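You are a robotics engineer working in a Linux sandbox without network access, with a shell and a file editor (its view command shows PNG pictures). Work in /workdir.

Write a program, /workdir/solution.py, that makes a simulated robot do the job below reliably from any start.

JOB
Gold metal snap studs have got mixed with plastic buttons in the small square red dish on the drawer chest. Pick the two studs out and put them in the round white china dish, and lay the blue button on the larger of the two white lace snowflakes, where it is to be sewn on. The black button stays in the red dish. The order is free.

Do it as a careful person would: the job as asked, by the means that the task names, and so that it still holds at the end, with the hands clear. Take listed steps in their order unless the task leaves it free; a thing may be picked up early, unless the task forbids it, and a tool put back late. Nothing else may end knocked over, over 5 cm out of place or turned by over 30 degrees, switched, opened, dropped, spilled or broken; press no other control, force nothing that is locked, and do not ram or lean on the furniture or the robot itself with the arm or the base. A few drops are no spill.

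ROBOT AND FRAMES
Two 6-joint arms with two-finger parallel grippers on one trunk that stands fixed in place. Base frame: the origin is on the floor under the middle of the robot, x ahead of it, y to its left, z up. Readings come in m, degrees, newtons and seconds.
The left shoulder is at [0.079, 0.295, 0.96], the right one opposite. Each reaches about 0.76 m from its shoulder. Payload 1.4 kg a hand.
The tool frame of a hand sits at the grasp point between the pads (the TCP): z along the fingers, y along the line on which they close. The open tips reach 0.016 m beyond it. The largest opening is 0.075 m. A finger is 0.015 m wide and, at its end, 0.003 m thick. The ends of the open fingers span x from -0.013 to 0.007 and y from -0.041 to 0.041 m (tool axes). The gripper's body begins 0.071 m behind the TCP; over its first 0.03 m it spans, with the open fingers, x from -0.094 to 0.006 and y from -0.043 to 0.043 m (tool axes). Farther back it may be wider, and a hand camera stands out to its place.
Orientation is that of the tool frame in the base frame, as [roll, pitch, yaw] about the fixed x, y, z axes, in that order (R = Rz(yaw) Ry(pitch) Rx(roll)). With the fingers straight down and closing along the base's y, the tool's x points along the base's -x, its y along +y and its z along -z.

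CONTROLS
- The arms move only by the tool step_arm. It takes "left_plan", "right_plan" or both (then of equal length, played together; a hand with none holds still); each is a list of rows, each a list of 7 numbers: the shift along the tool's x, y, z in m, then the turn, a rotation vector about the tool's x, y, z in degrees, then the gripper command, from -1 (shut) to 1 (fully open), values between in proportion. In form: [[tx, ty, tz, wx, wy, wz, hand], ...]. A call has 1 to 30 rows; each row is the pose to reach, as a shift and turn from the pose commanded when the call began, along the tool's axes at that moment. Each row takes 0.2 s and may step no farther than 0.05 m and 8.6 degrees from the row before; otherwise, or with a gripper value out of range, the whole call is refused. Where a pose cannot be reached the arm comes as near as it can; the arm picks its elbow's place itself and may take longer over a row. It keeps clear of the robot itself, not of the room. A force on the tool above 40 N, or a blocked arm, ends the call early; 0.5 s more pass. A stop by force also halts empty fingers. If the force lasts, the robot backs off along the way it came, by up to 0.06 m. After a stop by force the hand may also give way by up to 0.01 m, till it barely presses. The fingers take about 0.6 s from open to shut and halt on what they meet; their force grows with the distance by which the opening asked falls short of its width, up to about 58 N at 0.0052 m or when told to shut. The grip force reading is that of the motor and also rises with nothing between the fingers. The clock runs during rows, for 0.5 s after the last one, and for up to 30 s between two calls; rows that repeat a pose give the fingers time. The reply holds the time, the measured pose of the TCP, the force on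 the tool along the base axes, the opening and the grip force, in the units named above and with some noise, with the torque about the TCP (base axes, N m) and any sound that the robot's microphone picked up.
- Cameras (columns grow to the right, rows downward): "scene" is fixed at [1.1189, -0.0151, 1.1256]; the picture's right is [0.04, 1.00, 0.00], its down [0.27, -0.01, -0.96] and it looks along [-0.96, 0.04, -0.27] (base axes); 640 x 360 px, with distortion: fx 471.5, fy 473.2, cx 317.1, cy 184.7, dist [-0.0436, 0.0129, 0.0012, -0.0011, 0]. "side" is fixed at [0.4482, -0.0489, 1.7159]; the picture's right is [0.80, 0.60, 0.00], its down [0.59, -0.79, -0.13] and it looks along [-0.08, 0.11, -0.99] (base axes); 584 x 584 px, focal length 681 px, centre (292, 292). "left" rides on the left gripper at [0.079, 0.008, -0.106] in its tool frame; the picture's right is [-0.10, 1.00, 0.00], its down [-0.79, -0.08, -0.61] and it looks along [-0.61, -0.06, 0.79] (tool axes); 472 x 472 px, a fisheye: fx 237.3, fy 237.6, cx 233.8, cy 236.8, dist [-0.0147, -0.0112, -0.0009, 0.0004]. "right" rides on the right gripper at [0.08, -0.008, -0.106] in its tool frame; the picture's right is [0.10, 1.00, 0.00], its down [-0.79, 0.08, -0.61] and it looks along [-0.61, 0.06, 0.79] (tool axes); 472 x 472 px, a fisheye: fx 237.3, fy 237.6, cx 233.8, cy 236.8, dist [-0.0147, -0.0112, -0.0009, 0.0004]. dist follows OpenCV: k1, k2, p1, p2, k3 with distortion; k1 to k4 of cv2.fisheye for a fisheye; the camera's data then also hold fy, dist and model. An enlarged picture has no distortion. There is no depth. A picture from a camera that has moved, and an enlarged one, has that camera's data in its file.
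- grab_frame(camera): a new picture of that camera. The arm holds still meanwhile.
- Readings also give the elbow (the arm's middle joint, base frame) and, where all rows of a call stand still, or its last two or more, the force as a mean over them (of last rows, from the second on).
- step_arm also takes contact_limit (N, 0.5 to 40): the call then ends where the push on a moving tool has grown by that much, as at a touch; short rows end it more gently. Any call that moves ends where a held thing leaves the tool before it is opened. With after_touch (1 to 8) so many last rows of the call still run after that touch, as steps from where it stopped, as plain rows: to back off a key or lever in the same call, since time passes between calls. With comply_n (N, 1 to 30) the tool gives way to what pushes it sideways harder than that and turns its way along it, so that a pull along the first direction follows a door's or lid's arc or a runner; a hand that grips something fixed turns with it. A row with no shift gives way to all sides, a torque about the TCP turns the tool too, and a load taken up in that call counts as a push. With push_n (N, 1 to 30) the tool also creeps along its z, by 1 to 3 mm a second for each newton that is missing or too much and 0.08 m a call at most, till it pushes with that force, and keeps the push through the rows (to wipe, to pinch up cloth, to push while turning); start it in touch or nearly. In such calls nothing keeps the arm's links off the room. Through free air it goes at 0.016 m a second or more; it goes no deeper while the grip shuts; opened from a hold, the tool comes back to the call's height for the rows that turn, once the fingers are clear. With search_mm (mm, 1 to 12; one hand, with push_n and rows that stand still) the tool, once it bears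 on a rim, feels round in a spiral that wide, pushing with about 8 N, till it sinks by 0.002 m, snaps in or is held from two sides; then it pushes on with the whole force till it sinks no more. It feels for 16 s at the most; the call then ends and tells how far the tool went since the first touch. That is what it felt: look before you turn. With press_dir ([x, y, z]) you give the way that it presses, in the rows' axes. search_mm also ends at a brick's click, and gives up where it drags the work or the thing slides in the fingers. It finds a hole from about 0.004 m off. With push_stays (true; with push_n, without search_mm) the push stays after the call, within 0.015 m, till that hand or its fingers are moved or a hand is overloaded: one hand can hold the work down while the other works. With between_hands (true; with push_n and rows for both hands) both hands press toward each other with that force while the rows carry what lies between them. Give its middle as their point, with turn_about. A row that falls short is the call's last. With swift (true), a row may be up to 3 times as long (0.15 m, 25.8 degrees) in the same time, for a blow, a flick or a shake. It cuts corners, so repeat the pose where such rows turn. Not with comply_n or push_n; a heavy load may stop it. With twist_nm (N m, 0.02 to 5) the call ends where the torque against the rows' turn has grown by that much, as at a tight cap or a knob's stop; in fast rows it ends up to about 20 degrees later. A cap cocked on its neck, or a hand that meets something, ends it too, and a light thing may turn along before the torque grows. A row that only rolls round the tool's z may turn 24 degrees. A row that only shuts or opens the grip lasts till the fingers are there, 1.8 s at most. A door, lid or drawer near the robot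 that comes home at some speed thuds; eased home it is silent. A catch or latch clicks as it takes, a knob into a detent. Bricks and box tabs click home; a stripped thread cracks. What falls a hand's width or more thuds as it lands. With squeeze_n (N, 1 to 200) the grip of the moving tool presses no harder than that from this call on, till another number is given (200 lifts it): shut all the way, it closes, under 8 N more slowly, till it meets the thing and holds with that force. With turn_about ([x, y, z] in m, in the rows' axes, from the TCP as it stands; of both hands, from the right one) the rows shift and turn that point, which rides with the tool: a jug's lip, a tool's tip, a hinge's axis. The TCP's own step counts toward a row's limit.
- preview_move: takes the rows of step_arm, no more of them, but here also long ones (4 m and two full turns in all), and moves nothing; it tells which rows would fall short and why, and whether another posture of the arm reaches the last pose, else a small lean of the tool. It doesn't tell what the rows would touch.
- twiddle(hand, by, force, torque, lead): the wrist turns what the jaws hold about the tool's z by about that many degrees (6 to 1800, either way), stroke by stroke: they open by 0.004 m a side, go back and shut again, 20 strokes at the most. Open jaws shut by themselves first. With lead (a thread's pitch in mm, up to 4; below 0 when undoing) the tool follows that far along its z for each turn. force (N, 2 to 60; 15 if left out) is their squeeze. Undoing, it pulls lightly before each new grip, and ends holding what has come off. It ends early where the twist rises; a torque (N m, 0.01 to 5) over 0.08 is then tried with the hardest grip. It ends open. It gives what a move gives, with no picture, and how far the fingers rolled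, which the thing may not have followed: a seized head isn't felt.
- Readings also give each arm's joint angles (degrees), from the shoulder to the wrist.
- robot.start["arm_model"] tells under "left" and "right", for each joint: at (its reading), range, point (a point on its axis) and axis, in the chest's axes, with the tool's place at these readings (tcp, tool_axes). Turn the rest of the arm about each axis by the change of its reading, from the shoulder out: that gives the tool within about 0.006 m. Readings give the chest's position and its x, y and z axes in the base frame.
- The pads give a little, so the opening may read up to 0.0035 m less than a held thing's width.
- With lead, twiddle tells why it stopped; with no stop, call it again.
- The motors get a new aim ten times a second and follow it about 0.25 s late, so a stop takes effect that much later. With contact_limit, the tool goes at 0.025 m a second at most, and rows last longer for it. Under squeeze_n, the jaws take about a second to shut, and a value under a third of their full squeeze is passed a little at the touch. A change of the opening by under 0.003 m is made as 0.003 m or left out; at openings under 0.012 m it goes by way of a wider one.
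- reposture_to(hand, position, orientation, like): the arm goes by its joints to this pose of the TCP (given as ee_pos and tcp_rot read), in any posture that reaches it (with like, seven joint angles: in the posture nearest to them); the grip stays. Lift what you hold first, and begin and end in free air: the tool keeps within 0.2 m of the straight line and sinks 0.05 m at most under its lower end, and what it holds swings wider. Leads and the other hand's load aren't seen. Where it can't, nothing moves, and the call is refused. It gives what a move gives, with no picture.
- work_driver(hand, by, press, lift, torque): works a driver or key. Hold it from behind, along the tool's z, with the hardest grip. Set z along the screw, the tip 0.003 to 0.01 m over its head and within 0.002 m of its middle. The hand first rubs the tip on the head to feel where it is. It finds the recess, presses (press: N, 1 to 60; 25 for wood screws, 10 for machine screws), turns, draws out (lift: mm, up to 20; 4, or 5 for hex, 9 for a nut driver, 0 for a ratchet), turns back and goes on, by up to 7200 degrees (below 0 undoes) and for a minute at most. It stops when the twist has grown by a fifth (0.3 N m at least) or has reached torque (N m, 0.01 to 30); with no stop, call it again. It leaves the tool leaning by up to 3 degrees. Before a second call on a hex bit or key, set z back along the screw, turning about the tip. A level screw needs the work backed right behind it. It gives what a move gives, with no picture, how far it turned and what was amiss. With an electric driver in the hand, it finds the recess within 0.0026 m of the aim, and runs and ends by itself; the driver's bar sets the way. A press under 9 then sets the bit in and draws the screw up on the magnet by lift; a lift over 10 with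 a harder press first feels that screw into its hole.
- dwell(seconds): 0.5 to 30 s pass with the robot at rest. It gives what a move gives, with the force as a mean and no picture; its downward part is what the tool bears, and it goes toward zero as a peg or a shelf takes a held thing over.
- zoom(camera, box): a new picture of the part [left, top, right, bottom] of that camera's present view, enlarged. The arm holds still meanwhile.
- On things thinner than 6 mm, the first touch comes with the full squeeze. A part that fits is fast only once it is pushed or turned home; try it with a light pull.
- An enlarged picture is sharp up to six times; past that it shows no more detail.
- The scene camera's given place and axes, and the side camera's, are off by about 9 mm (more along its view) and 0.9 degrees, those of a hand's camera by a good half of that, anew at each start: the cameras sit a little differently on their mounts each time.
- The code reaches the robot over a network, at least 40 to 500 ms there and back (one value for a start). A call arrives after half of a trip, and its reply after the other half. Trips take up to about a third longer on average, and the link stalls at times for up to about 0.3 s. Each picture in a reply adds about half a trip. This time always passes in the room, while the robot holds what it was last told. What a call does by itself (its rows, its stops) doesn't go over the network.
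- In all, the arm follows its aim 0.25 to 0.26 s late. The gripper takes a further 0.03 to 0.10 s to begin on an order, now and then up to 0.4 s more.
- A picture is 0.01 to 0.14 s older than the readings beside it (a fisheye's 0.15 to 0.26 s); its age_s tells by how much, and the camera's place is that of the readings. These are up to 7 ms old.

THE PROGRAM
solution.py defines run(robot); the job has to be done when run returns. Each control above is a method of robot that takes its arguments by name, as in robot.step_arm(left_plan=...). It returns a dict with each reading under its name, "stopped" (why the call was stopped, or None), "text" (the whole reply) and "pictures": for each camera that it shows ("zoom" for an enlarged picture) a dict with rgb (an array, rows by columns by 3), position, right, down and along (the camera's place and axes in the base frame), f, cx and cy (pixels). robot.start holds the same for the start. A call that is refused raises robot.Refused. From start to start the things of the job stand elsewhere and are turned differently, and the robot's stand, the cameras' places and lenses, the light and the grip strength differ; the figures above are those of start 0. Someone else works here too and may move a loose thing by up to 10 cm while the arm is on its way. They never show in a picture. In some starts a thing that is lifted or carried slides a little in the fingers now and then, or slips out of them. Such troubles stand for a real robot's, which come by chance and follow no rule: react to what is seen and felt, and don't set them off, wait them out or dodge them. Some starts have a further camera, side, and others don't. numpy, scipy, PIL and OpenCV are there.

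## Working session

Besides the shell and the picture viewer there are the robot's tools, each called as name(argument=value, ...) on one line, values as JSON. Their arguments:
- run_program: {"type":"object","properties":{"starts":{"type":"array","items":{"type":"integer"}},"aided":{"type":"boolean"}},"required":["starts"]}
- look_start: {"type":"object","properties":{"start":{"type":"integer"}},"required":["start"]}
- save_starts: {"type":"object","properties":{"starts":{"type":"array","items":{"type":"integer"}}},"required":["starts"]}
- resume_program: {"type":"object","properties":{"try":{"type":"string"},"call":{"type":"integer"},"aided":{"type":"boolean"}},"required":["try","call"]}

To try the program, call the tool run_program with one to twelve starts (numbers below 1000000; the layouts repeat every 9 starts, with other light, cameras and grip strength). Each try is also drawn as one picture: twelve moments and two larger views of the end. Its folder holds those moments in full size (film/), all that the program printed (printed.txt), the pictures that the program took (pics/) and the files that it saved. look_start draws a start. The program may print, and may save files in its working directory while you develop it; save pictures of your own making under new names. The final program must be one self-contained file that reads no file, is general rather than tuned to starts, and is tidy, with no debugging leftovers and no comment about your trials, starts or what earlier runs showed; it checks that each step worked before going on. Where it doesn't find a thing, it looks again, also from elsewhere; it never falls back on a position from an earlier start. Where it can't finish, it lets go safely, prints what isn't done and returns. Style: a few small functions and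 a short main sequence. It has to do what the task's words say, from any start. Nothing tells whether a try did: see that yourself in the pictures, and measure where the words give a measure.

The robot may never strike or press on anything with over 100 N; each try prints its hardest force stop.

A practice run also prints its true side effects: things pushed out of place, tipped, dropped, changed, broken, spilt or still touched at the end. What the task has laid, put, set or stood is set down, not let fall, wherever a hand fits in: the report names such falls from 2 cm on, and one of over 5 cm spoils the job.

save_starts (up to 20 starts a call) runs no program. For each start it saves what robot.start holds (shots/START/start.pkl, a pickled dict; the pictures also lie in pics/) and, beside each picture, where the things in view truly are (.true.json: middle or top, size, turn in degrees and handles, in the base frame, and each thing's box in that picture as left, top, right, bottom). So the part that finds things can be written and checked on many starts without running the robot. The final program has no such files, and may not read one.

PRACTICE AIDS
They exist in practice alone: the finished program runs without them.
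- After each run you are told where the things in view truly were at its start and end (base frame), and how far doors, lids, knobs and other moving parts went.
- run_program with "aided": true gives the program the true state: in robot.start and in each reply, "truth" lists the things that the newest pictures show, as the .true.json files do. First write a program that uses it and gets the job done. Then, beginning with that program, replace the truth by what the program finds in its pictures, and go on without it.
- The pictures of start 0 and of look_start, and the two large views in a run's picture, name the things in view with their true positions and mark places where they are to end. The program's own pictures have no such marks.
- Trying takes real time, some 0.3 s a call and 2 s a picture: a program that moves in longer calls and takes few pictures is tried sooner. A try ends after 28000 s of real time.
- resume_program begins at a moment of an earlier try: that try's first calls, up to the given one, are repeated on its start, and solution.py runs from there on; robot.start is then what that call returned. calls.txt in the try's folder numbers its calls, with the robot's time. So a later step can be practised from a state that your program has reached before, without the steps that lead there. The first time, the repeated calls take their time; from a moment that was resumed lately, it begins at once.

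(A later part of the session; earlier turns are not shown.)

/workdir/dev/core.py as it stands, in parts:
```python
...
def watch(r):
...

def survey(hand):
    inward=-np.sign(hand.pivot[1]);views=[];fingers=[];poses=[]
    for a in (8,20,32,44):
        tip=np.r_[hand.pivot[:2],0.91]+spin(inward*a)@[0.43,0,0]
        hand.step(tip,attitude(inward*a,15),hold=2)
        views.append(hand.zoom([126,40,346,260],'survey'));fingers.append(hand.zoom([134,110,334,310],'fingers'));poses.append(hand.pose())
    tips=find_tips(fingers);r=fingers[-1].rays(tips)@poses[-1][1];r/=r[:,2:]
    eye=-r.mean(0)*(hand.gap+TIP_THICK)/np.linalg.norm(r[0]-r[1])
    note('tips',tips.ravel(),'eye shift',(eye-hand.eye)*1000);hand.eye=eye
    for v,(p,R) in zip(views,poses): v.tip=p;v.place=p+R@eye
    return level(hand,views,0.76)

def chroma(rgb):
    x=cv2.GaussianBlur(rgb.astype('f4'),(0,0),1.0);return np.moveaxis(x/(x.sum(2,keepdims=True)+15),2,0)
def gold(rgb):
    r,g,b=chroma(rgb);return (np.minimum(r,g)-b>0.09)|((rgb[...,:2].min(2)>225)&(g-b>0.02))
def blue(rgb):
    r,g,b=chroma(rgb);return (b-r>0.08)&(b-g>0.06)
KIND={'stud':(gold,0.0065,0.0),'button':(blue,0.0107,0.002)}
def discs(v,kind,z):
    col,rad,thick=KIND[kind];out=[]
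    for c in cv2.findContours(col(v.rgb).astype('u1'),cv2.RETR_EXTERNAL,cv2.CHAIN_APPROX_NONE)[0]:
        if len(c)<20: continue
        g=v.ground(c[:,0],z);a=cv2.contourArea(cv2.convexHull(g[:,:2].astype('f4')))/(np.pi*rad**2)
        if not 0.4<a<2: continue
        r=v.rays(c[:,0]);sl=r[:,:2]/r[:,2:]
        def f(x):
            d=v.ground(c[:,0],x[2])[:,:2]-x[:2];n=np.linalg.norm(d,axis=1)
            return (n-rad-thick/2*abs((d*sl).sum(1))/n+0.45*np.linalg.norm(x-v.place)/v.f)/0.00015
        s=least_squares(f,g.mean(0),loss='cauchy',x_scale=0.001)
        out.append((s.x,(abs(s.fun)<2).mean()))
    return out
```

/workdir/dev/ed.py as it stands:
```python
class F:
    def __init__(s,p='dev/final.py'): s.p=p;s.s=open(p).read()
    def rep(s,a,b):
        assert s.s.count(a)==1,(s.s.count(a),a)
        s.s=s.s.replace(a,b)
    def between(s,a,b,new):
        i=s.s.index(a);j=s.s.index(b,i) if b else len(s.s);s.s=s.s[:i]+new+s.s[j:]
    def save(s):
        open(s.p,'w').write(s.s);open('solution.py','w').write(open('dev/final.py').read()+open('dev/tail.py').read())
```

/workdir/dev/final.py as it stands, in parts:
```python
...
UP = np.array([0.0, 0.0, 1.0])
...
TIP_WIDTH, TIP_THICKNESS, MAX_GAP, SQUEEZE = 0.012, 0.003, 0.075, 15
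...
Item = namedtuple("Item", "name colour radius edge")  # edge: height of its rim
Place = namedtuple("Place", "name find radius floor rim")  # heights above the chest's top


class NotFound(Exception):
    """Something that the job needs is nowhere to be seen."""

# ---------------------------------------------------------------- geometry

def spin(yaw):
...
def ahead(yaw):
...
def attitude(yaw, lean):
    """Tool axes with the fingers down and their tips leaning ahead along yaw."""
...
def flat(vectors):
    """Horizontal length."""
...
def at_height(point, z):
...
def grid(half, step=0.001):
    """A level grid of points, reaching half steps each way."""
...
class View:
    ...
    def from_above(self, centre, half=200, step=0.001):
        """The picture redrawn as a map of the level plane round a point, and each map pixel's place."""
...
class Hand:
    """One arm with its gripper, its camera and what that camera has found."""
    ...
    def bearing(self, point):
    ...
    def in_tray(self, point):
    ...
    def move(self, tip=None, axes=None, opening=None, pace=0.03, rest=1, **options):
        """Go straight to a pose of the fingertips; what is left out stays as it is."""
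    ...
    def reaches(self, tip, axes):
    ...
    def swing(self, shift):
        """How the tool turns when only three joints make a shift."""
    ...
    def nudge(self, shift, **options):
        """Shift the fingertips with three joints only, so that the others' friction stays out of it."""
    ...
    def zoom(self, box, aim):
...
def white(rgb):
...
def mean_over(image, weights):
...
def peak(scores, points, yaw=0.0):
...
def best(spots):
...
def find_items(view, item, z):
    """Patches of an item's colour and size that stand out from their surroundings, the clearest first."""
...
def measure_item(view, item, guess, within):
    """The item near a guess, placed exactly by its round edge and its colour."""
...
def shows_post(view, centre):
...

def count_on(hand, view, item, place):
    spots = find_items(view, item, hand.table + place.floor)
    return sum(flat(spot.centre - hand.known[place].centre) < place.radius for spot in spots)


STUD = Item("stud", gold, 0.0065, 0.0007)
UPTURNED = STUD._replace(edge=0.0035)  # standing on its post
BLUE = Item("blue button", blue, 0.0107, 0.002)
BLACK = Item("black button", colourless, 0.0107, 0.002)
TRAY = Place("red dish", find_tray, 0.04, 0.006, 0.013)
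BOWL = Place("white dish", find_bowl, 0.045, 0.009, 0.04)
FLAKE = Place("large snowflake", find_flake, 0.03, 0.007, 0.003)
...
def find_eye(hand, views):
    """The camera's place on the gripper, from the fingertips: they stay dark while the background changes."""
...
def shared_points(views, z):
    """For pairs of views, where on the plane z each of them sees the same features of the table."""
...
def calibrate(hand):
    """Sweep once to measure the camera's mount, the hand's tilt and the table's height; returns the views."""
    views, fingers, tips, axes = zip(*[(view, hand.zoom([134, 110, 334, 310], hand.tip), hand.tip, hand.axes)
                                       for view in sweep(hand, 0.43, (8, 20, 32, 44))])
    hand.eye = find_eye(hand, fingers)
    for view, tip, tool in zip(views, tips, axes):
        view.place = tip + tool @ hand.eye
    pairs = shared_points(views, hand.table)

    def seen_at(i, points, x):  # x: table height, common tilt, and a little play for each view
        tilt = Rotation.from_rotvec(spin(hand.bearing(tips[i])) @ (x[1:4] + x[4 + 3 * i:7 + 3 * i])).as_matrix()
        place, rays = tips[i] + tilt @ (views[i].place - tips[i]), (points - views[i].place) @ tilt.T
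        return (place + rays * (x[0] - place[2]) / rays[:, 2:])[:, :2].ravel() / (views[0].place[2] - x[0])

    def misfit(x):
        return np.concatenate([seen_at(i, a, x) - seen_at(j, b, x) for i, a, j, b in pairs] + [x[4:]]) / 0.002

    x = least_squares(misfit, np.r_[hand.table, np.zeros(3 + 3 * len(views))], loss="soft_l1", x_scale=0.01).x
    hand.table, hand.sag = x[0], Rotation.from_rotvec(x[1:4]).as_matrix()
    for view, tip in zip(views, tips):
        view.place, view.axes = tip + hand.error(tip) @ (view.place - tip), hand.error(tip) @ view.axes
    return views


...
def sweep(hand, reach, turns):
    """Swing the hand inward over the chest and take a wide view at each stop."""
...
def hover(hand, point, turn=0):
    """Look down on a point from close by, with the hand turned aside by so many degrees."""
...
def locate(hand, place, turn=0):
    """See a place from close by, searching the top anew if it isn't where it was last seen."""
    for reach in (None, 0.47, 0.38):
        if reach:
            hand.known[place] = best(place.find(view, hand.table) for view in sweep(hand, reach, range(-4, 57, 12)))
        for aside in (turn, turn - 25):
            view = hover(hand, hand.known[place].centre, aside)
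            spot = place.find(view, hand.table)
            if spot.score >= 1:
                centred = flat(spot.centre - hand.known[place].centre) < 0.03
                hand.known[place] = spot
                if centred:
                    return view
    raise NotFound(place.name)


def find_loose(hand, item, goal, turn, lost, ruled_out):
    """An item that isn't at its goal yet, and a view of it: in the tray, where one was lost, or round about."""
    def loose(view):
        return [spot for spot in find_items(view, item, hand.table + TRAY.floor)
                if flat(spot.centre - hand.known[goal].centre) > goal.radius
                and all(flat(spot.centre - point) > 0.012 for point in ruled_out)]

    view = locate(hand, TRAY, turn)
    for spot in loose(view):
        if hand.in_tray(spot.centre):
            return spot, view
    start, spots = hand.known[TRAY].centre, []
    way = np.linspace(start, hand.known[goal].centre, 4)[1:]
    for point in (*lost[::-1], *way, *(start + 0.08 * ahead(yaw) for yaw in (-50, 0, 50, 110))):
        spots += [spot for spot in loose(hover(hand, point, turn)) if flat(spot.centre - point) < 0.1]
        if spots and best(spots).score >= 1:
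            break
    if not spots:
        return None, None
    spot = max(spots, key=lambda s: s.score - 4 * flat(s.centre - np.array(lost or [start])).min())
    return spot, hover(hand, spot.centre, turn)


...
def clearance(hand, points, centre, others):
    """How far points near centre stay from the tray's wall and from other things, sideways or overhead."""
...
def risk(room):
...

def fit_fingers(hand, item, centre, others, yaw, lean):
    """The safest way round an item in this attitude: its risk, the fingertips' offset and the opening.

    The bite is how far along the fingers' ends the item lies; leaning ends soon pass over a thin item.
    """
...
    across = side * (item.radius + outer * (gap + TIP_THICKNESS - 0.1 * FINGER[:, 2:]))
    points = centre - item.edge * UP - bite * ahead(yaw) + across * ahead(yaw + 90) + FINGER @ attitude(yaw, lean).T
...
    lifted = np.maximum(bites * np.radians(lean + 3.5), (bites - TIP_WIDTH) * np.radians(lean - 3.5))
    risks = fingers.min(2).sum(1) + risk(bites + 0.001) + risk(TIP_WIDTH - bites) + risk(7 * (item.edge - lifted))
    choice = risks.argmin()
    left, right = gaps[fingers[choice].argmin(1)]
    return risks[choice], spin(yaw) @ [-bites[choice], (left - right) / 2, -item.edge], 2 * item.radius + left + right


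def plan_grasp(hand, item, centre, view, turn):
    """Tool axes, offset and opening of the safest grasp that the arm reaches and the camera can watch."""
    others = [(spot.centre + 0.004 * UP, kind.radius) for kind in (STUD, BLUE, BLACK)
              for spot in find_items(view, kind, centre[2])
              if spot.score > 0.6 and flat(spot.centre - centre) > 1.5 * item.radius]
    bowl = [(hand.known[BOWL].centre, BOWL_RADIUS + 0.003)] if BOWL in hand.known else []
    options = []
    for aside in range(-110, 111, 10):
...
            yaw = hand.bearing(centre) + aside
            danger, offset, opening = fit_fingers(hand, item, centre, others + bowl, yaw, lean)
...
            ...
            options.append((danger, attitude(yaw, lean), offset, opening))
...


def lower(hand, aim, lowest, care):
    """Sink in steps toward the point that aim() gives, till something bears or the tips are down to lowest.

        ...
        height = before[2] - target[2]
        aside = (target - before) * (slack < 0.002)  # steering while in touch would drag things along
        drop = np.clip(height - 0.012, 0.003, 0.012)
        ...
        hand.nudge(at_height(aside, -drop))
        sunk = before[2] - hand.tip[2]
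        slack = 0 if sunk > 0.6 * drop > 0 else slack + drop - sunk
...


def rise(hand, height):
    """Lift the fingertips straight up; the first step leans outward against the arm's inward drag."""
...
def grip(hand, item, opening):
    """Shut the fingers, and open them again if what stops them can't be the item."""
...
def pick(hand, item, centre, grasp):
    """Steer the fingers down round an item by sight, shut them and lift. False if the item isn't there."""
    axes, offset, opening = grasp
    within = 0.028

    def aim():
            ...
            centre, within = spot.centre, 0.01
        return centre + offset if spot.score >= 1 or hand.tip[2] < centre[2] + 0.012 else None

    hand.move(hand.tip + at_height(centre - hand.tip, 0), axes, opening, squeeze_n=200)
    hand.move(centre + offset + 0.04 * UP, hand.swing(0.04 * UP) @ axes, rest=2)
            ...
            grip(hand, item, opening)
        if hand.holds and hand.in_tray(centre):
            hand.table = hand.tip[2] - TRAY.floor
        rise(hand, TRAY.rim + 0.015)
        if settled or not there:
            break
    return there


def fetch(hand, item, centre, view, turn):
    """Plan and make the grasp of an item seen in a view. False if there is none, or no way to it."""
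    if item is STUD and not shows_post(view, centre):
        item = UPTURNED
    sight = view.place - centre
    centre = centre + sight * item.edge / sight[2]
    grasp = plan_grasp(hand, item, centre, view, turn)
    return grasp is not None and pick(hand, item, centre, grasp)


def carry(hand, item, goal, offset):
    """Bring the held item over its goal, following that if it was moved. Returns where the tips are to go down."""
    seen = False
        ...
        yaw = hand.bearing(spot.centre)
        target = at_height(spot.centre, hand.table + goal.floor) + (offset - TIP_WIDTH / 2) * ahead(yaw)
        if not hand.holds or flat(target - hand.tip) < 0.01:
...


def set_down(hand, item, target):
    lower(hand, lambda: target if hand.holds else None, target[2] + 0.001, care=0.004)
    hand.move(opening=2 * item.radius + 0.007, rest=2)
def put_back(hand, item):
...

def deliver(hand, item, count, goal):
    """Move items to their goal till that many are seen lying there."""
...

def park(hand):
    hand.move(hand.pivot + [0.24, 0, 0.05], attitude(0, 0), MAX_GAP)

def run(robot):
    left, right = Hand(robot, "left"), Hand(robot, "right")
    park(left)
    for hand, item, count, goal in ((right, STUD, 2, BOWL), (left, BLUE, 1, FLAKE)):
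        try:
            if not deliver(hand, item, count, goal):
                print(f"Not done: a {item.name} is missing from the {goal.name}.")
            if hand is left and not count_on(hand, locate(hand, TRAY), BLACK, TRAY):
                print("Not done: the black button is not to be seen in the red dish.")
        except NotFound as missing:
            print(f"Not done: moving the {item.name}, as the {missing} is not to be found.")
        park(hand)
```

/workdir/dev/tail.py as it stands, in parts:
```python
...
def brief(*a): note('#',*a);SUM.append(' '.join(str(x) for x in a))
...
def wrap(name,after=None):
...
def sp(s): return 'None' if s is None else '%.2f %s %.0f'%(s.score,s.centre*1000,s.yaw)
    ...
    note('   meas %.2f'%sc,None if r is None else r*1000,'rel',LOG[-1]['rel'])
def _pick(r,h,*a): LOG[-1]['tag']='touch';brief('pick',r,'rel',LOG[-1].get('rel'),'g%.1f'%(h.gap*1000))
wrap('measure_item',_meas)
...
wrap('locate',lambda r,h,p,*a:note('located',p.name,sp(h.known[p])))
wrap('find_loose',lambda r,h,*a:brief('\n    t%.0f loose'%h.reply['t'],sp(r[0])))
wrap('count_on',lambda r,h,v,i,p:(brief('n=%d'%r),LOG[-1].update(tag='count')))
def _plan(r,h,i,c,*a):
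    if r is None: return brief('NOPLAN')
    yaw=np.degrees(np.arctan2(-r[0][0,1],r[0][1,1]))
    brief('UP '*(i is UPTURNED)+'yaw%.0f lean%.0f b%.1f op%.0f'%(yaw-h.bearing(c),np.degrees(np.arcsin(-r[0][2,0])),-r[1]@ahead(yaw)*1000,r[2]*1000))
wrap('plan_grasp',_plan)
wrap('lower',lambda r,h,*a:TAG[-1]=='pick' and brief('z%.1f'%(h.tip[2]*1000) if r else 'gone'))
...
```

View /workdir/dev/a.png

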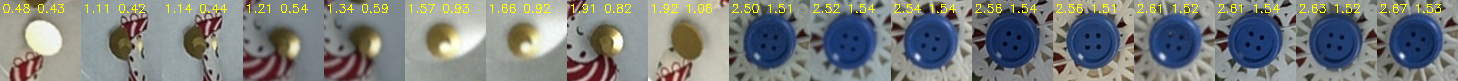

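```bash
cd /workdir && python - <<'E'
import sys;sys.path.insert(0,'dev')
from ed import F
f=F()
f.rep('''Place = namedtuple("Place", "name find radius floor rim")  # heights above the chest's top
''','''Place = namedtuple("Place", "name find radius floor rim")  # heights above the chest's top
Grasp = namedtuple("Grasp", "risk yaw lean offset opening")  # offset: from the item to the fingertips
''')
f.rep('''def count_on(hand''','''def clear_patch(hand, view):
    """The offset from the bowl's middle to a bare part of its floor."""
    image = view.from_above(at_height(hand.known[BOWL].centre, hand.table + BOWL.floor), 30)[0]
    bare = mean_over(white(image), flat(grid(12)) < 0.012)
    return peak((bare - 5 * flat(grid(30))) * (flat(grid(30)) < 0.016), grid(30)).centre


def count_on(hand''')
f.between('''    views, fingers, tips, axes = zip(''','    def seen_at','''    for reach in (0.43, 0.47):
        views, fingers, tips, axes = zip(*[(view, hand.zoom([134, 110, 334, 310], hand.tip), hand.tip, hand.axes)
                                           for view in sweep(hand, reach, (8, 20, 32, 44))])
        hand.eye = find_eye(hand, fingers)
        for view, tip, tool in zip(views, tips, axes):
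            view.place = tip + tool @ hand.eye
        pairs = shared_points(views, hand.table)
        if pairs:
            break
    else:
        raise NotFound("the chest's top is not to be found")

''')
f.rep('raise NotFound(place.name)','raise NotFound(f"the {place.name} is not to be found")')
f.between('def find_loose','# ------','''def find_loose(hand, item, goal, turn, lost):
    """An item that isn't at its goal yet, and a view of it: in the tray, where one was lost, or round about."""
    def loose(view):
        return [measure_item(view, item, spot.centre, 0.004) for spot in find_items(view, item, hand.table + TRAY.floor)
                if flat(spot.centre - view.aim) < 0.1 and flat(spot.centre - hand.known[goal].centre) > goal.radius]

    view = locate(hand, TRAY, turn)
    spot = best(spot for spot in loose(view) if hand.in_tray(spot.centre))
    if spot:
        return spot.centre, view
    start = hand.known[TRAY].centre
    way = np.linspace(start, hand.known[goal].centre, 4)[1:]
    for point in (*lost[::-1], *way, *(start + 0.08 * ahead(yaw) for yaw in (-50, 0, 50, 110))):
        spot = best(loose(hover(hand, point, turn)))
        if spot and spot.score > 0.9:
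            view = hover(hand, spot.centre, turn)
            spot = best(loose(view))
            if spot and spot.score > 1.1:
                return spot.centre, view
    return None


''')
f.between('def fit_fingers','    bites, gaps','''def bite_risk(item, bite, lean):
    """The bite is how far along the fingers' ends the item lies; tilted ends soon pass over a thin item."""
    lifted = np.maximum(bite * np.radians(lean + 3.5), (bite - TIP_WIDTH) * np.radians(lean - 3.5))
    return risk(bite + 0.0015) + risk(TIP_WIDTH - bite) + risk(7 * (item.edge - lifted))


def fit_fingers(hand, item, centre, others, yaw, lean):
    """The safest grasp in one attitude."""
''')
f.between('    lifted = np.maximum(bites','def plan_grasp','''    risks = fingers.min(2).sum(1) + bite_risk(item, bites, lean)
    left, right = gaps[fingers[risks.argmin()].argmin(1)]
    offset = spin(yaw) @ [-bites[risks.argmin()], (left - right) / 2, -item.edge]
    return Grasp(risks.min(), yaw, lean, offset, 2 * item.radius + left + right)


''')
f.rep('"""Tool axes, offset and opening of the safest grasp that the arm reaches and the camera can watch."""','"""The safest grasp that the arm reaches and the camera can watch; turn breaks ties."""')
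f.rep("if BOWL in hand.known else []","if hand.known[BOWL].score >= 1 else []")
f.between('            danger, offset, opening = fit','def lower','''            grasp = fit_fingers(hand, item, centre, others + bowl, yaw, lean)
            sight = centre + np.outer(np.linspace(0, 0.4, 40), attitude(yaw, lean) @ hand.eye)
            hidden = risk(clearance(hand, sight, centre, bowl).min())
            options.append(grasp._replace(risk=grasp.risk + hidden + 0.0005 * abs(aside - turn) + 0.003 * lean))
    for grasp in sorted(options, key=lambda option: option.risk):
        if grasp.risk < risk(-0.006) and hand.reaches(centre + 0.03 * UP, attitude(grasp.yaw, grasp.lean)):
            return grasp
    return None


''')
f.rep("def lower(hand, aim, lowest, care):","def lower(hand, aim, lowest):")
f.between("        aside = (target - before) * (slack","        sunk = before","""        miss = (target - before) * (slack < 0.002)  # steering while in touch would drag things along
        drop = np.clip(height - 0.012, 0.003, 0.012)
        if flat(miss) > 0.003 and 0.009 < height < 0.015 and pauses < 4:
            drop, pauses = 0, pauses + 1
        hand.nudge(at_height(miss * np.clip(flat(miss) / 0.006, 0.6, 1), -drop))
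""")
f.between("    axes, offset, opening = grasp\n","    def aim","    axes, within = attitude(grasp.yaw, grasp.lean), 0.028\n\n")
f.rep("return centre + offset if spot","return centre + grasp.offset if spot")
f.between("    hand.move(hand.tip + at_height(centre - hand.tip, 0)","        if hand.holds and hand.in_tray",'''    hand.move(at_height(centre, hand.tip[2]), axes, grasp.opening, squeeze_n=200)
    hand.move(centre + grasp.offset + 0.04 * UP, hand.swing(0.04 * UP) @ axes, rest=2)
    for allowed in (0.5, 1, np.inf):
        there = settled = lower(hand, aim, hand.table - 0.01)
        if there:  # the touch tells the floor's height, and with it where the item truly lies
            centre = at_height(centre, min(hand.tip[2], hand.table + TRAY.floor + 0.004) + item.edge)
            aim()
            settled = bite_risk(item, (centre - hand.tip) @ ahead(grasp.yaw), grasp.lean) < allowed
        if settled:
            grip(hand, item, grasp.opening)
''')
f.between('def fetch(','def carry(','''def fetch(hand, item, centre, view, turn):
    """Plan and make the grasp of an item seen in a view."""
    if item is STUD and not shows_post(view, centre):
        item = UPTURNED
    sight = view.place - centre
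    centre = centre + sight * item.edge / sight[2]
    grasp = plan_grasp(hand, item, centre, view, turn)
    if grasp:
        pick(hand, item, centre, grasp)


''')
f.rep('''        if settled or not there:
            break
    return there
''','''        if settled or not there:
            return
''')
f.rep(", shut them and lift. False if the item isn't there.",", shut them and lift. Gives up if the item is gone.")
f.rep("+ (offset - TIP_WIDTH / 2) * ahead(yaw)","+ offset - 0.004 * ahead(yaw)")
f.rep("target[2] + 0.001, care=0.004)","target[2] + 0.001)")
f.between('def deliver(','def park','''def survey(hand):
    """Calibrate a hand and note where it sees the three places."""
    views = calibrate(hand)
    hand.known = {place: best(place.find(view, hand.table) for view in views) for place in (TRAY, BOWL, FLAKE)}
    locate(hand, TRAY)
    hand.table = hand.known[TRAY].centre[2] - TRAY.rim


def deliver(hand, item, count, goal):
    """Move items to their goal till that many are seen lying there."""
    lost = []
    for turn in (0,) * count + (0, 30, -30) * 3:
        view = locate(hand, goal, turn)
        if count_on(hand, view, item, goal) >= count:
            return True
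        offset = clear_patch(hand, view) if goal is BOWL else 0
        found = find_loose(hand, item, goal, turn, lost)
        if found:
            fetch(hand, item, *found, turn)
        if hand.opening == 0:
            target = carry(hand, item, goal, offset)
            if not hand.holds:
                lost.append(hand.tip)
            elif target is None:
                put_back(hand, item)
            else:
                set_down(hand, item, target)
        rise(hand, BOWL.rim + 0.02)
    return count_on(hand, locate(hand, goal), item, goal) >= count


''')
f.between('def run(',None,'''def run(robot):
    left, right = Hand(robot, "left"), Hand(robot, "right")
    park(left)
    for hand, item, count, goal in ((right, STUD, 2, BOWL), (left, BLUE, 1, FLAKE)):
        try:
            survey(hand)
            if not deliver(hand, item, count, goal):
                print(f"Not done: a {item.name} is not to be seen at the {goal.name}.")
            if hand is left and not count_on(hand, locate(hand, TRAY), BLACK, TRAY):
                print("Not done: the black button is not to be seen in the red dish.")
        except (NotFound, robot.Refused) as trouble:
            print(f"Not done: moving the {item.name} to the {goal.name} ({trouble}).")
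            if hand.holds:
                put_back(hand, item)
            rise(hand, BOWL.rim + 0.02)
        park(hand)
''')
f.save()
t=F('dev/tail.py')
t.between("def _plan(","wrap('plan_grasp'","""def _plan(r,h,i,c,*a):
    if r is None: return brief('NOPLAN')
    brief('UP '*(i is UPTURNED)+'r%.1f yaw%.0f lean%.0f b%.0f op%.0f'%(r.risk,r.yaw-h.bearing(c),r.lean,-r.offset@ahead(r.yaw)*1000,r.opening*1000))
""")
t.rep("sp(r[0])","None if r is None else r[0]*1000")
t.rep("brief('pick',r,'rel'","brief('rel'")
t.save()
E
sed -n '/^def clearance/,/^def survey/p' dev/final.py
```

```text
def clearance(hand, points, centre, others):
    """How far points near centre stay from the tray's wall and from other things, sideways or overhead."""
    beyond = beyond_tray(points, *hand.known[TRAY][1:])
    wall = -beyond - TRAY_WALL if hand.in_tray(centre) else beyond
    rooms = [np.maximum(flat(points - top) - radius, points[..., 2] - top[2]) for top, radius in others]
    return np.min([np.maximum(wall, points[..., 2] - hand.table - TRAY.rim), *rooms], 0)


def risk(room):
    return np.exp(-room / 0.001)


def bite_risk(item, bite, lean):
    """The bite is how far along the fingers' ends the item lies; tilted ends soon pass over a thin item."""
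    lifted = np.maximum(bite * np.radians(lean + 3.5), (bite - TIP_WIDTH) * np.radians(lean - 3.5))
    return risk(bite + 0.0015) + risk(TIP_WIDTH - bite) + risk(7 * (item.edge - lifted))


def fit_fingers(hand, item, centre, others, yaw, lean):
    """The safest grasp in one attitude."""
    bites, gaps = np.arange(0, TIP_WIDTH, 0.001), np.arange(0.001, 0.0051, 0.0005)
    bite, side, gap, outer, _, _ = np.ix_(bites, [1, -1], gaps, [0, 1], [0], [0])
    across = side * (item.radius + outer * (gap + TIP_THICKNESS - 0.1 * FINGER[:, 2:]))
    points = centre - item.edge * UP - bite * ahead(yaw) + across * ahead(yaw + 90) + FINGER @ attitude(yaw, lean).T
    fingers = risk(gaps) + risk(clearance(hand, points, centre, others).min((3, 4)))
    risks = fingers.min(2).sum(1) + bite_risk(item, bites, lean)
    left, right = gaps[fingers[risks.argmin()].argmin(1)]
    offset = spin(yaw) @ [-bites[risks.argmin()], (left - right) / 2, -item.edge]
    return Grasp(risks.min(), yaw, lean, offset, 2 * item.radius + left + right)


def plan_grasp(hand, item, centre, view, turn):
    """The safest grasp that the arm reaches and the camera can watch; turn breaks ties."""
    others = [(spot.centre + 0.004 * UP, kind.radius) for kind in (STUD, BLUE, BLACK)
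              for spot in find_items(view, kind, centre[2])
              if spot.score > 0.6 and flat(spot.centre - centre) > 1.5 * item.radius]
    bowl = [(hand.known[BOWL].centre, BOWL_RADIUS + 0.003)] if hand.known[BOWL].score >= 1 else []
    options = []
    for aside in range(-110, 111, 10):
        for lean in (1.5, 4, 8, 13, 18, 24, 30):
            yaw = hand.bearing(centre) + aside
            grasp = fit_fingers(hand, item, centre, others + bowl, yaw, lean)
            sight = centre + np.outer(np.linspace(0, 0.4, 40), attitude(yaw, lean) @ hand.eye)
            hidden = risk(clearance(hand, sight, centre, bowl).min())
            options.append(grasp._replace(risk=grasp.risk + hidden + 0.0005 * abs(aside - turn) + 0.003 * lean))
    for grasp in sorted(options, key=lambda option: option.risk):
        if grasp.risk < risk(-0.006) and hand.reaches(centre + 0.03 * UP, attitude(grasp.yaw, grasp.lean)):
            return grasp
    return None


def lower(hand, aim, lowest):
    """Sink in steps toward the point that aim() gives, till something bears or the tips are down to lowest.

    Contact shows as ordered travel that the arm doesn't make. False if aim() loses its point.
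    """
    slack, pauses = -0.02, 0  # at first the joints' friction may swallow this much
    for _ in range(40):
        target = aim()
        if target is None:
            return False
        before = hand.tip
        height = before[2] - target[2]
        miss = (target - before) * (slack < 0.002)  # steering while in touch would drag things along
        drop = np.clip(height - 0.012, 0.003, 0.012)
        if flat(miss) > 0.003 and 0.009 < height < 0.015 and pauses < 4:
            drop, pauses = 0, pauses + 1
        hand.nudge(at_height(miss * np.clip(flat(miss) / 0.006, 0.6, 1), -drop))
        sunk = before[2] - hand.tip[2]
        slack = 0 if sunk > 0.6 * drop > 0 else slack + drop - sunk
        if hand.tip[2] < lowest or slack > max(0.0055, 1.2 * drop):
            break
    return True


def rise(hand, height):
    """Lift the fingertips straight up; the first step leans outward against the arm's inward drag."""
    for outward in (0.15, 0, 0, 0):
        left = hand.table + height - hand.tip[2]
        if left > 0.003:
            hand.nudge(left * (UP + outward * ahead(hand.bearing(hand.tip))), pace=0.01)


def grip(hand, item, opening):
    """Shut the fingers, and open them again if what stops them can't be the item."""
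    hand.move(opening=0, rest=4, squeeze_n=SQUEEZE)
    hand.took_at = hand.tip, hand.axes
    if not 0.5 < hand.gap / item.radius < 2.1:
        hand.move(opening=opening, rest=2)


def pick(hand, item, centre, grasp):
    """Steer the fingers down round an item by sight, shut them and lift. Gives up if the item is gone."""
    axes, within = attitude(grasp.yaw, grasp.lean), 0.028

    def aim():
        nonlocal centre, within
        spot = measure_item(hand.look(centre, 0.03), item, centre, within)
        if spot.score >= 1:
            centre, within = spot.centre, 0.01
        return centre + grasp.offset if spot.score >= 1 or hand.tip[2] < centre[2] + 0.012 else None

    hand.move(at_height(centre, hand.tip[2]), axes, grasp.opening, squeeze_n=200)
    hand.move(centre + grasp.offset + 0.04 * UP, hand.swing(0.04 * UP) @ axes, rest=2)
    for allowed in (0.5, 1, np.inf):
        there = settled = lower(hand, aim, hand.table - 0.01)
        if there:  # the touch tells the floor's height, and with it where the item truly lies
            centre = at_height(centre, min(hand.tip[2], hand.table + TRAY.floor + 0.004) + item.edge)
            aim()
            settled = bite_risk(item, (centre - hand.tip) @ ahead(grasp.yaw), grasp.lean) < allowed
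        if settled:
            grip(hand, item, grasp.opening)
        if hand.holds and hand.in_tray(centre):
            hand.table = hand.tip[2] - TRAY.floor
        rise(hand, TRAY.rim + 0.015)
        if settled or not there:
            return


def fetch(hand, item, centre, view, turn):
    """Plan and make the grasp of an item seen in a view."""
    if item is STUD and not shows_post(view, centre):
        item = UPTURNED
    sight = view.place - centre
    centre = centre + sight * item.edge / sight[2]
    grasp = plan_grasp(hand, item, centre, view, turn)
    if grasp:
        pick(hand, item, centre, grasp)


def carry(hand, item, goal, offset):
    """Bring the held item over its goal, following that if it was moved. Returns where the tips are to go down."""
    seen = False
    for _ in range(10):
        hanging = max(0, 2 * item.radius - 0.002 - hand.gap)  # an item that has swivelled hangs lower
        height = max(goal.rim, TRAY.rim) + 0.013 + hanging
        rise(hand, height)
        spot = hand.known[goal]
        yaw = hand.bearing(spot.centre)
        target = at_height(spot.centre, hand.table + goal.floor) + offset - 0.004 * ahead(yaw)
        if not hand.holds or flat(target - hand.tip) < 0.01:
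            return target if hand.holds and seen else None
        part = 1 / np.ceil(flat(target - hand.tip) / 0.08)
        turn = Rotation.from_matrix(attitude(yaw, 10) @ hand.axes.T).as_rotvec()
        hand.move(at_height(hand.tip + part * (target - hand.tip), hand.table + height),
                  Rotation.from_rotvec(part * turn).as_matrix() @ hand.axes, pace=0.02)
        now = goal.find(hand.look(spot.centre, 0.12), hand.table)
        seen = flat(now.centre - spot.centre) < (0.13 if now.score >= 1 else 0.015 if part == 1 else 0)
        if seen:
            hand.known[goal] = now
    return None


def set_down(hand, item, target):
    lower(hand, lambda: target if hand.holds else None, target[2] + 0.001)
    hand.move(opening=2 * item.radius + 0.007, rest=2)


def put_back(hand, item):
    tip, axes = hand.took_at
    hand.move(at_height(tip, hand.tip[2]), axes, pace=0.02)
    set_down(hand, item, tip)


def survey(hand):
```

run_program(starts=[32,27,33,34,35,36])

```text
start 32: the program ran to its end; ended at 344 s after 235 calls; force stops 0; side effects: none; picture: runs/013_start32/film.png
truly, at the start (base frame, m): snap stud middle [0.432, 0.028, 0.767], turned -90.0 degrees; bead dish middle [0.462, -0.196, 0.78], turned 99.0 degrees; snap stud middle [0.432, -0.008, 0.767], turned -90.0 degrees; button middle [0.468, -0.008, 0.767], turned -90.0 degrees; large lace snowflake middle [0.47, 0.191, 0.763], turned -78.0 degrees; stud dish middle [0.45, 0.01, 0.767], turned -90.0 degrees; button middle [0.468, 0.028, 0.766], turned -90.0 degrees; christmas stocking middle [0.55, -0.061, 0.762], its own corners [[0.562, 0.169, 0.763], [0.432, -0.215, 0.766], [0.731, -0.004, 0.763], [0.643, 0.124, 0.764]], 100% lying open; small lace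 snowflake middle [0.516, 0.095, 0.763], turned -85.0 degrees; lace bowl middle [0.68, -0.191, 0.778], turned -78.0 degrees; top chest drawer middle [0.568, 0.03, 0.684], slid to 0.0 (shut 0.0, open 0.344)
truly, at the end (base frame, m): snap stud middle [0.473, -0.195, 0.771], turned -16.0 degrees; bead dish middle [0.461, -0.193, 0.78], turned 100.0 degrees; snap stud middle [0.457, -0.195, 0.771], turned -115.0 degrees; button middle [0.471, 0.192, 0.767], turned -108.0 degrees; large lace snowflake middle [0.47, 0.191, 0.763], turned -78.0 degrees; small lace snowflake middle [0.516, 0.095, 0.763], turned -85.0 degrees; button middle [0.466, 0.031, 0.766], turned -87.0 degrees; lace house middle [0.574, -0.493, 0.813], turned -57.0 degrees; stud dish middle [0.45, 0.012, 0.767], turned -90.0 degrees; table runner middle [0.493, -0.555, 0.746], its own corners [[0.04, -0.378, 0.746], [0.04, -0.74, 0.746], [0.946, -0.74, 0.746], [0.946, -0.362, 0.746]], 100% lying open; christmas stocking middle [0.55, -0.061, 0.762], its own corners [[0.562, 0.169, 0.763], [0.432, -0.215, 0.766], [0.731, -0.004, 0.763], [0.643, 0.124, 0.764]], 100% lying open; lace card middle [0.698, -0.464, 0.819], turned -90.0 degrees; lace bowl middle [0.68, -0.191, 0.778], turned -78.0 degrees
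truly, parts that move: top chest drawer slides from 0 (shut) to 344 (open) mm: 0 at the start, 0 to 0 on the way, 0 at the end; second chest drawer slides from 0 (shut) to 344 (open) mm: 0 at the start, 0 to 0 on the way, 0 at the end; third chest drawer slides from 0 (shut) to 344 (open) mm: 0 at the start, 0 to 0 on the way, 0 at the end

start 27: the program ran to its end; ended at 236 s after 181 calls; force stops 0; side effects: none; picture: runs/013_start27/film.png
truly, at the start (base frame, m): snap stud middle [0.432, 0.078, 0.767], turned -90.0 degrees; bead dish middle [0.447, -0.167, 0.78], turned -96.0 degrees; snap stud middle [0.432, 0.042, 0.767], turned -90.0 degrees; button middle [0.468, 0.042, 0.767], turned -90.0 degrees; large lace snowflake middle [0.47, 0.241, 0.763], turned -78.0 degrees; stud dish middle [0.45, 0.06, 0.767], turned -90.0 degrees; button middle [0.468, 0.078, 0.766], turned -90.0 degrees; small lace snowflake middle [0.516, 0.146, 0.763], turned -85.0 degrees; christmas stocking middle [0.55, -0.01, 0.762], its own corners [[0.562, 0.219, 0.763], [0.434, -0.162, 0.761], [0.731, 0.046, 0.763], [0.643, 0.174, 0.764]], 100% lying open; top chest drawer middle [0.568, 0.08, 0.684], slid to 0.0 (shut 0.0, open 0.344)
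truly, at the end (base frame, m): snap stud middle [0.451, -0.156, 0.771], turned -18.0 degrees; bead dish middle [0.447, -0.166, 0.78], turned -96.0 degrees; snap stud middle [0.442, -0.168, 0.77], turned -115.0 degrees; button middle [0.473, 0.241, 0.767], turned -8.0 degrees; large lace snowflake middle [0.47, 0.241, 0.763], turned -78.0 degrees; small lace snowflake middle [0.516, 0.146, 0.763], turned -85.0 degrees; button middle [0.468, 0.081, 0.766], turned -92.0 degrees; stud dish middle [0.453, 0.064, 0.767], turned -94.0 degrees; lace house middle [0.574, -0.443, 0.813], turned -57.0 degrees; table runner middle [0.493, -0.505, 0.746], its own corners [[0.04, -0.328, 0.746], [0.04, -0.69, 0.746], [0.946, -0.69, 0.746], [0.946, -0.312, 0.746]], 100% lying open; lace card middle [0.698, -0.414, 0.819], turned -90.0 degrees; christmas stocking middle [0.55, -0.01, 0.762], its own corners [[0.562, 0.219, 0.763], [0.434, -0.162, 0.761], [0.731, 0.046, 0.763], [0.643, 0.174, 0.764]], 100% lying open
truly, parts that move: top chest drawer slides from 0 (shut) to 344 (open) mm: 0 at the start, 0 to 0 on the way, 0 at the end; second chest drawer slides from 0 (shut) to 344 (open) mm: 0 at the start, 0 to 0 on the way, 0 at the end; third chest drawer slides from 0 (shut) to 344 (open) mm: 0 at the start, 0 to 0 on the way, 0 at the end

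start 33: the program ran to its end; ended at 279 s after 185 calls; force stops 0; side effects: none; picture: runs/013_start33/film.png
truly, at the start (base frame, m): snap stud middle [0.432, 0.028, 0.767], turned -90.0 degrees; bead dish middle [0.456, -0.233, 0.779], turned 114.0 degrees; snap stud middle [0.432, -0.008, 0.767], turned -90.0 degrees; button middle [0.468, -0.008, 0.767], turned -90.0 degrees; large lace snowflake middle [0.47, 0.191, 0.763], turned -78.0 degrees; stud dish middle [0.45, 0.01, 0.767], turned -90.0 degrees; button middle [0.468, 0.028, 0.766], turned -90.0 degrees; small lace snowflake middle [0.516, 0.095, 0.763], turned -85.0 degrees; christmas stocking middle [0.55, -0.06, 0.762], its own corners [[0.562, 0.169, 0.763], [0.432, -0.216, 0.761], [0.731, -0.004, 0.763], [0.643, 0.124, 0.764]], 100% lying open; top chest drawer middle [0.568, 0.03, 0.684], slid to 0.0 (shut 0.0, open 0.344); lace bowl middle [0.68, -0.191, 0.778], turned -78.0 degrees; quilted placemat middle [0.68, 0.127, 0.761], its own corners [[0.472, 0.275, 0.762], [0.614, -0.104, 0.762], [0.899, -0.018, 0.762], [0.744, 0.36, 0.762]], 100% lying open
truly, at the end (base frame, m): snap stud middle [0.441, -0.22, 0.771], turned -19.0 degrees; bead dish middle [0.455, -0.232, 0.779], turned 114.0 degrees; snap stud middle [0.454, -0.237, 0.77], turned -121.0 degrees; button middle [0.468, 0.19, 0.767], turned -110.0 degrees; large lace snowflake middle [0.47, 0.191, 0.763], turned -78.0 degrees; small lace snowflake middle [0.516, 0.095, 0.763], turned -85.0 degrees; button middle [0.467, 0.028, 0.766], turned -91.0 degrees; lace house middle [0.574, -0.493, 0.813], turned -57.0 degrees; stud dish middle [0.449, 0.011, 0.766], turned -90.0 degrees; table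 runner middle [0.493, -0.555, 0.746], its own corners [[0.04, -0.378, 0.746], [0.04, -0.74, 0.746], [0.946, -0.74, 0.746], [0.946, -0.362, 0.746]], 100% lying open; christmas stocking middle [0.55, -0.061, 0.762], its own corners [[0.562, 0.169, 0.763], [0.432, -0.216, 0.761], [0.731, -0.004, 0.763], [0.643, 0.124, 0.764]], 100% lying open; lace card middle [0.698, -0.464, 0.819], turned -90.0 degrees; lace bowl middle [0.68, -0.191, 0.778], turned -78.0 degrees
truly, parts that move: top chest drawer slides from 0 (shut) to 344 (open) mm: 0 at the start, 0 to 0 on the way, 0 at the end; second chest drawer slides from 0 (shut) to 344 (open) mm: 0 at the start, 0 to 0 on the way, 0 at the end; third chest drawer slides from 0 (shut) to 344 (open) mm: 0 at the start, 0 to 0 on the way, 0 at the end

start 34: the program ran to its end; ended at 292 s after 209 calls; force stops 0; side effects: none; picture: runs/013_start34/film.png
truly, at the start (base frame, m): snap stud middle [0.382, -0.022, 0.767], turned -90.0 degrees; bead dish middle [0.412, -0.277, 0.779], turned 5.0 degrees; snap stud middle [0.382, -0.058, 0.767], turned -90.0 degrees; button middle [0.418, -0.058, 0.767], turned -90.0 degrees; large lace snowflake middle [0.42, 0.141, 0.763], turned -78.0 degrees; stud dish middle [0.4, -0.04, 0.767], turned -90.0 degrees; button middle [0.418, -0.022, 0.766], turned -90.0 degrees; small lace snowflake middle [0.466, 0.045, 0.763], turned -85.0 degrees; christmas stocking middle [0.5, -0.111, 0.762], its own corners [[0.512, 0.119, 0.763], [0.382, -0.266, 0.761], [0.681, -0.054, 0.763], [0.593, 0.074, 0.764]], 100% lying open; lace bowl middle [0.63, -0.241, 0.778], turned -78.0 degrees; top chest drawer middle [0.518, -0.02, 0.684], slid to 0.0 (shut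 0.0, open 0.344); lace house middle [0.524, -0.543, 0.813], turned -57.0 degrees; quilted placemat middle [0.63, 0.077, 0.761], its own corners [[0.422, 0.225, 0.762], [0.564, -0.154, 0.762], [0.849, -0.068, 0.762], [0.694, 0.31, 0.762]], 100% lying open; tumbler ruler middle [0.683, 0.101, 0.859], turned -62.0 degrees; lace card middle [0.648, -0.514, 0.819], turned -90.0 degrees
truly, at the end (base frame, m): snap stud middle [0.399, -0.286, 0.77], turned -87.0 degrees; bead dish middle [0.412, -0.277, 0.779], turned 4.0 degrees; snap stud middle [0.413, -0.29, 0.77], turned -137.0 degrees; button middle [0.418, 0.142, 0.767], turned -21.0 degrees; large lace snowflake middle [0.42, 0.141, 0.763], turned -78.0 degrees; stud dish middle [0.402, -0.039, 0.767], turned -91.0 degrees; christmas stocking middle [0.5, -0.111, 0.762], its own corners [[0.512, 0.119, 0.763], [0.382, -0.266, 0.761], [0.682, -0.054, 0.763], [0.592, 0.074, 0.764]], 100% lying open; small lace snowflake middle [0.466, 0.046, 0.763], turned -85.0 degrees; button middle [0.419, -0.022, 0.766], turned -91.0 degrees; lace house middle [0.524, -0.543, 0.813], turned -57.0 degrees; lace bowl middle [0.63, -0.241, 0.778], turned -78.0 degrees; table runner middle [0.443, -0.605, 0.746], its own corners [[-0.01, -0.427, 0.746], [-0.01, -0.79, 0.746], [0.896, -0.79, 0.746], [0.896, -0.412, 0.746]], 100% lying open; lace card middle [0.648, -0.514, 0.819], turned -90.0 degrees; tumbler ruler middle [0.683, 0.101, 0.859], turned -62.0 degrees
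truly, parts that move: top chest drawer slides from 0 (shut) to 344 (open) mm: 0 at the start, 0 to 0 on the way, 0 at the end; second chest drawer slides from 0 (shut) to 344 (open) mm: 0 at the start, 0 to 0 on the way, 0 at the end; third chest drawer slides from 0 (shut) to 344 (open) mm: 0 at the start, 0 to 0 on the way, 0 at the end; fourth chest drawer slides from 0 (shut) to 344 (open) mm: 0 at the start, 0 to 0 on the way, 0 at the end

start 35: the program ran to its end; ended at 333 s after 231 calls; force stops 0; side effects: none; picture: runs/013_start35/film.png
truly, at the start (base frame, m): snap stud middle [0.432, -0.022, 0.766], turned -90.0 degrees; bead dish middle [0.464, -0.243, 0.78], turned -82.0 degrees; snap stud middle [0.432, -0.058, 0.767], turned -90.0 degrees; button middle [0.468, -0.058, 0.766], turned -90.0 degrees; large lace snowflake middle [0.47, 0.141, 0.763], turned -78.0 degrees; stud dish middle [0.45, -0.04, 0.766], turned -90.0 degrees; button middle [0.468, -0.022, 0.766], turned -90.0 degrees; small lace snowflake middle [0.516, 0.045, 0.763], turned -85.0 degrees; christmas stocking middle [0.55, -0.111, 0.762], its own corners [[0.562, 0.119, 0.763], [0.43, -0.266, 0.762], [0.731, -0.054, 0.763], [0.643, 0.074, 0.764]], 100% lying open; top chest drawer middle [0.568, -0.02, 0.684], slid to 0.0 (shut 0.0, open 0.344)
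truly, at the end (base frame, m): snap stud middle [0.448, -0.251, 0.771], turned -89.0 degrees; bead dish middle [0.464, -0.245, 0.78], turned -81.0 degrees; snap stud middle [0.462, -0.246, 0.771], turned -116.0 degrees; button middle [0.473, 0.14, 0.767], turned -137.0 degrees; large lace snowflake middle [0.47, 0.141, 0.763], turned -78.0 degrees; stud dish middle [0.449, -0.034, 0.767], turned -93.0 degrees; button middle [0.468, -0.019, 0.766], turned -94.0 degrees; christmas stocking middle [0.55, -0.111, 0.762], its own corners [[0.562, 0.119, 0.763], [0.43, -0.266, 0.764], [0.731, -0.054, 0.763], [0.643, 0.074, 0.764]], 100% lying open; small lace snowflake middle [0.515, 0.046, 0.763], turned -84.0 degrees; lace house middle [0.574, -0.543, 0.813], turned -57.0 degrees; table runner middle [0.493, -0.605, 0.746], its own corners [[0.04, -0.428, 0.746], [0.04, -0.79, 0.746], [0.946, -0.79, 0.746], [0.946, -0.412, 0.746]], 100% lying open; lace bowl middle [0.68, -0.241, 0.778], turned -78.0 degrees
truly, parts that move: top chest drawer slides from 0 (shut) to 344 (open) mm: 0 at the start, 0 to 0 on the way, 0 at the end; second chest drawer slides from 0 (shut) to 344 (open) mm: 0 at the start, 0 to 0 on the way, 0 at the end; third chest drawer slides from 0 (shut) to 344 (open) mm: 0 at the start, 0 to 0 on the way, 0 at the end; fourth chest drawer slides from 0 (shut) to 344 (open) mm: 0 at the start, 0 to 0 on the way, 0 at the end

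start 36: the program ran to its end; ended at 275 s after 201 calls; force stops 0; side effects: none; picture: runs/013_start36/film.png
truly, at the start (base frame, m): snap stud middle [0.432, 0.078, 0.766], turned -90.0 degrees; bead dish middle [0.447, -0.167, 0.78], turned -96.0 degrees; snap stud middle [0.432, 0.042, 0.767], turned -90.0 degrees; button middle [0.468, 0.042, 0.766], turned -90.0 degrees; large lace snowflake middle [0.47, 0.241, 0.763], turned -78.0 degrees; stud dish middle [0.45, 0.06, 0.766], turned -90.0 degrees; button middle [0.468, 0.078, 0.766], turned -90.0 degrees; small lace snowflake middle [0.516, 0.146, 0.763], turned -85.0 degrees; christmas stocking middle [0.55, -0.01, 0.762], its own corners [[0.562, 0.219, 0.763], [0.433, -0.162, 0.761], [0.731, 0.046, 0.763], [0.643, 0.174, 0.764]], 100% lying open; top chest drawer middle [0.568, 0.08, 0.684], slid to 0.0 (shut 0.0, open 0.344)
truly, at the end (base frame, m): snap stud middle [0.443, -0.168, 0.77], turned -26.0 degrees; bead dish middle [0.447, -0.167, 0.78], turned -96.0 degrees; snap stud middle [0.448, -0.156, 0.771], turned -116.0 degrees; button middle [0.472, 0.242, 0.767], turned -98.0 degrees; large lace snowflake middle [0.47, 0.241, 0.763], turned -78.0 degrees; small lace snowflake middle [0.516, 0.146, 0.763], turned -85.0 degrees; button middle [0.473, 0.077, 0.766], turned -91.0 degrees; stud dish middle [0.457, 0.059, 0.767], turned -92.0 degrees; lace house middle [0.574, -0.443, 0.813], turned -57.0 degrees; table runner middle [0.493, -0.505, 0.746], its own corners [[0.04, -0.328, 0.746], [0.04, -0.69, 0.746], [0.946, -0.69, 0.746], [0.946, -0.312, 0.746]], 100% lying open; lace card middle [0.698, -0.414, 0.819], turned -90.0 degrees; christmas stocking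 middle [0.55, -0.011, 0.762], its own corners [[0.562, 0.219, 0.763], [0.433, -0.162, 0.761], [0.731, 0.046, 0.763], [0.642, 0.174, 0.764]], 100% lying open
truly, parts that move: top chest drawer slides from 0 (shut) to 344 (open) mm: 0 at the start, 0 to 0 on the way, 0 at the end; second chest drawer slides from 0 (shut) to 344 (open) mm: 0 at the start, 0 to 0 on the way, 0 at the end; third chest drawer slides from 0 (shut) to 344 (open) mm: 0 at the start, 0 to 0 on the way, 0 at the end
```

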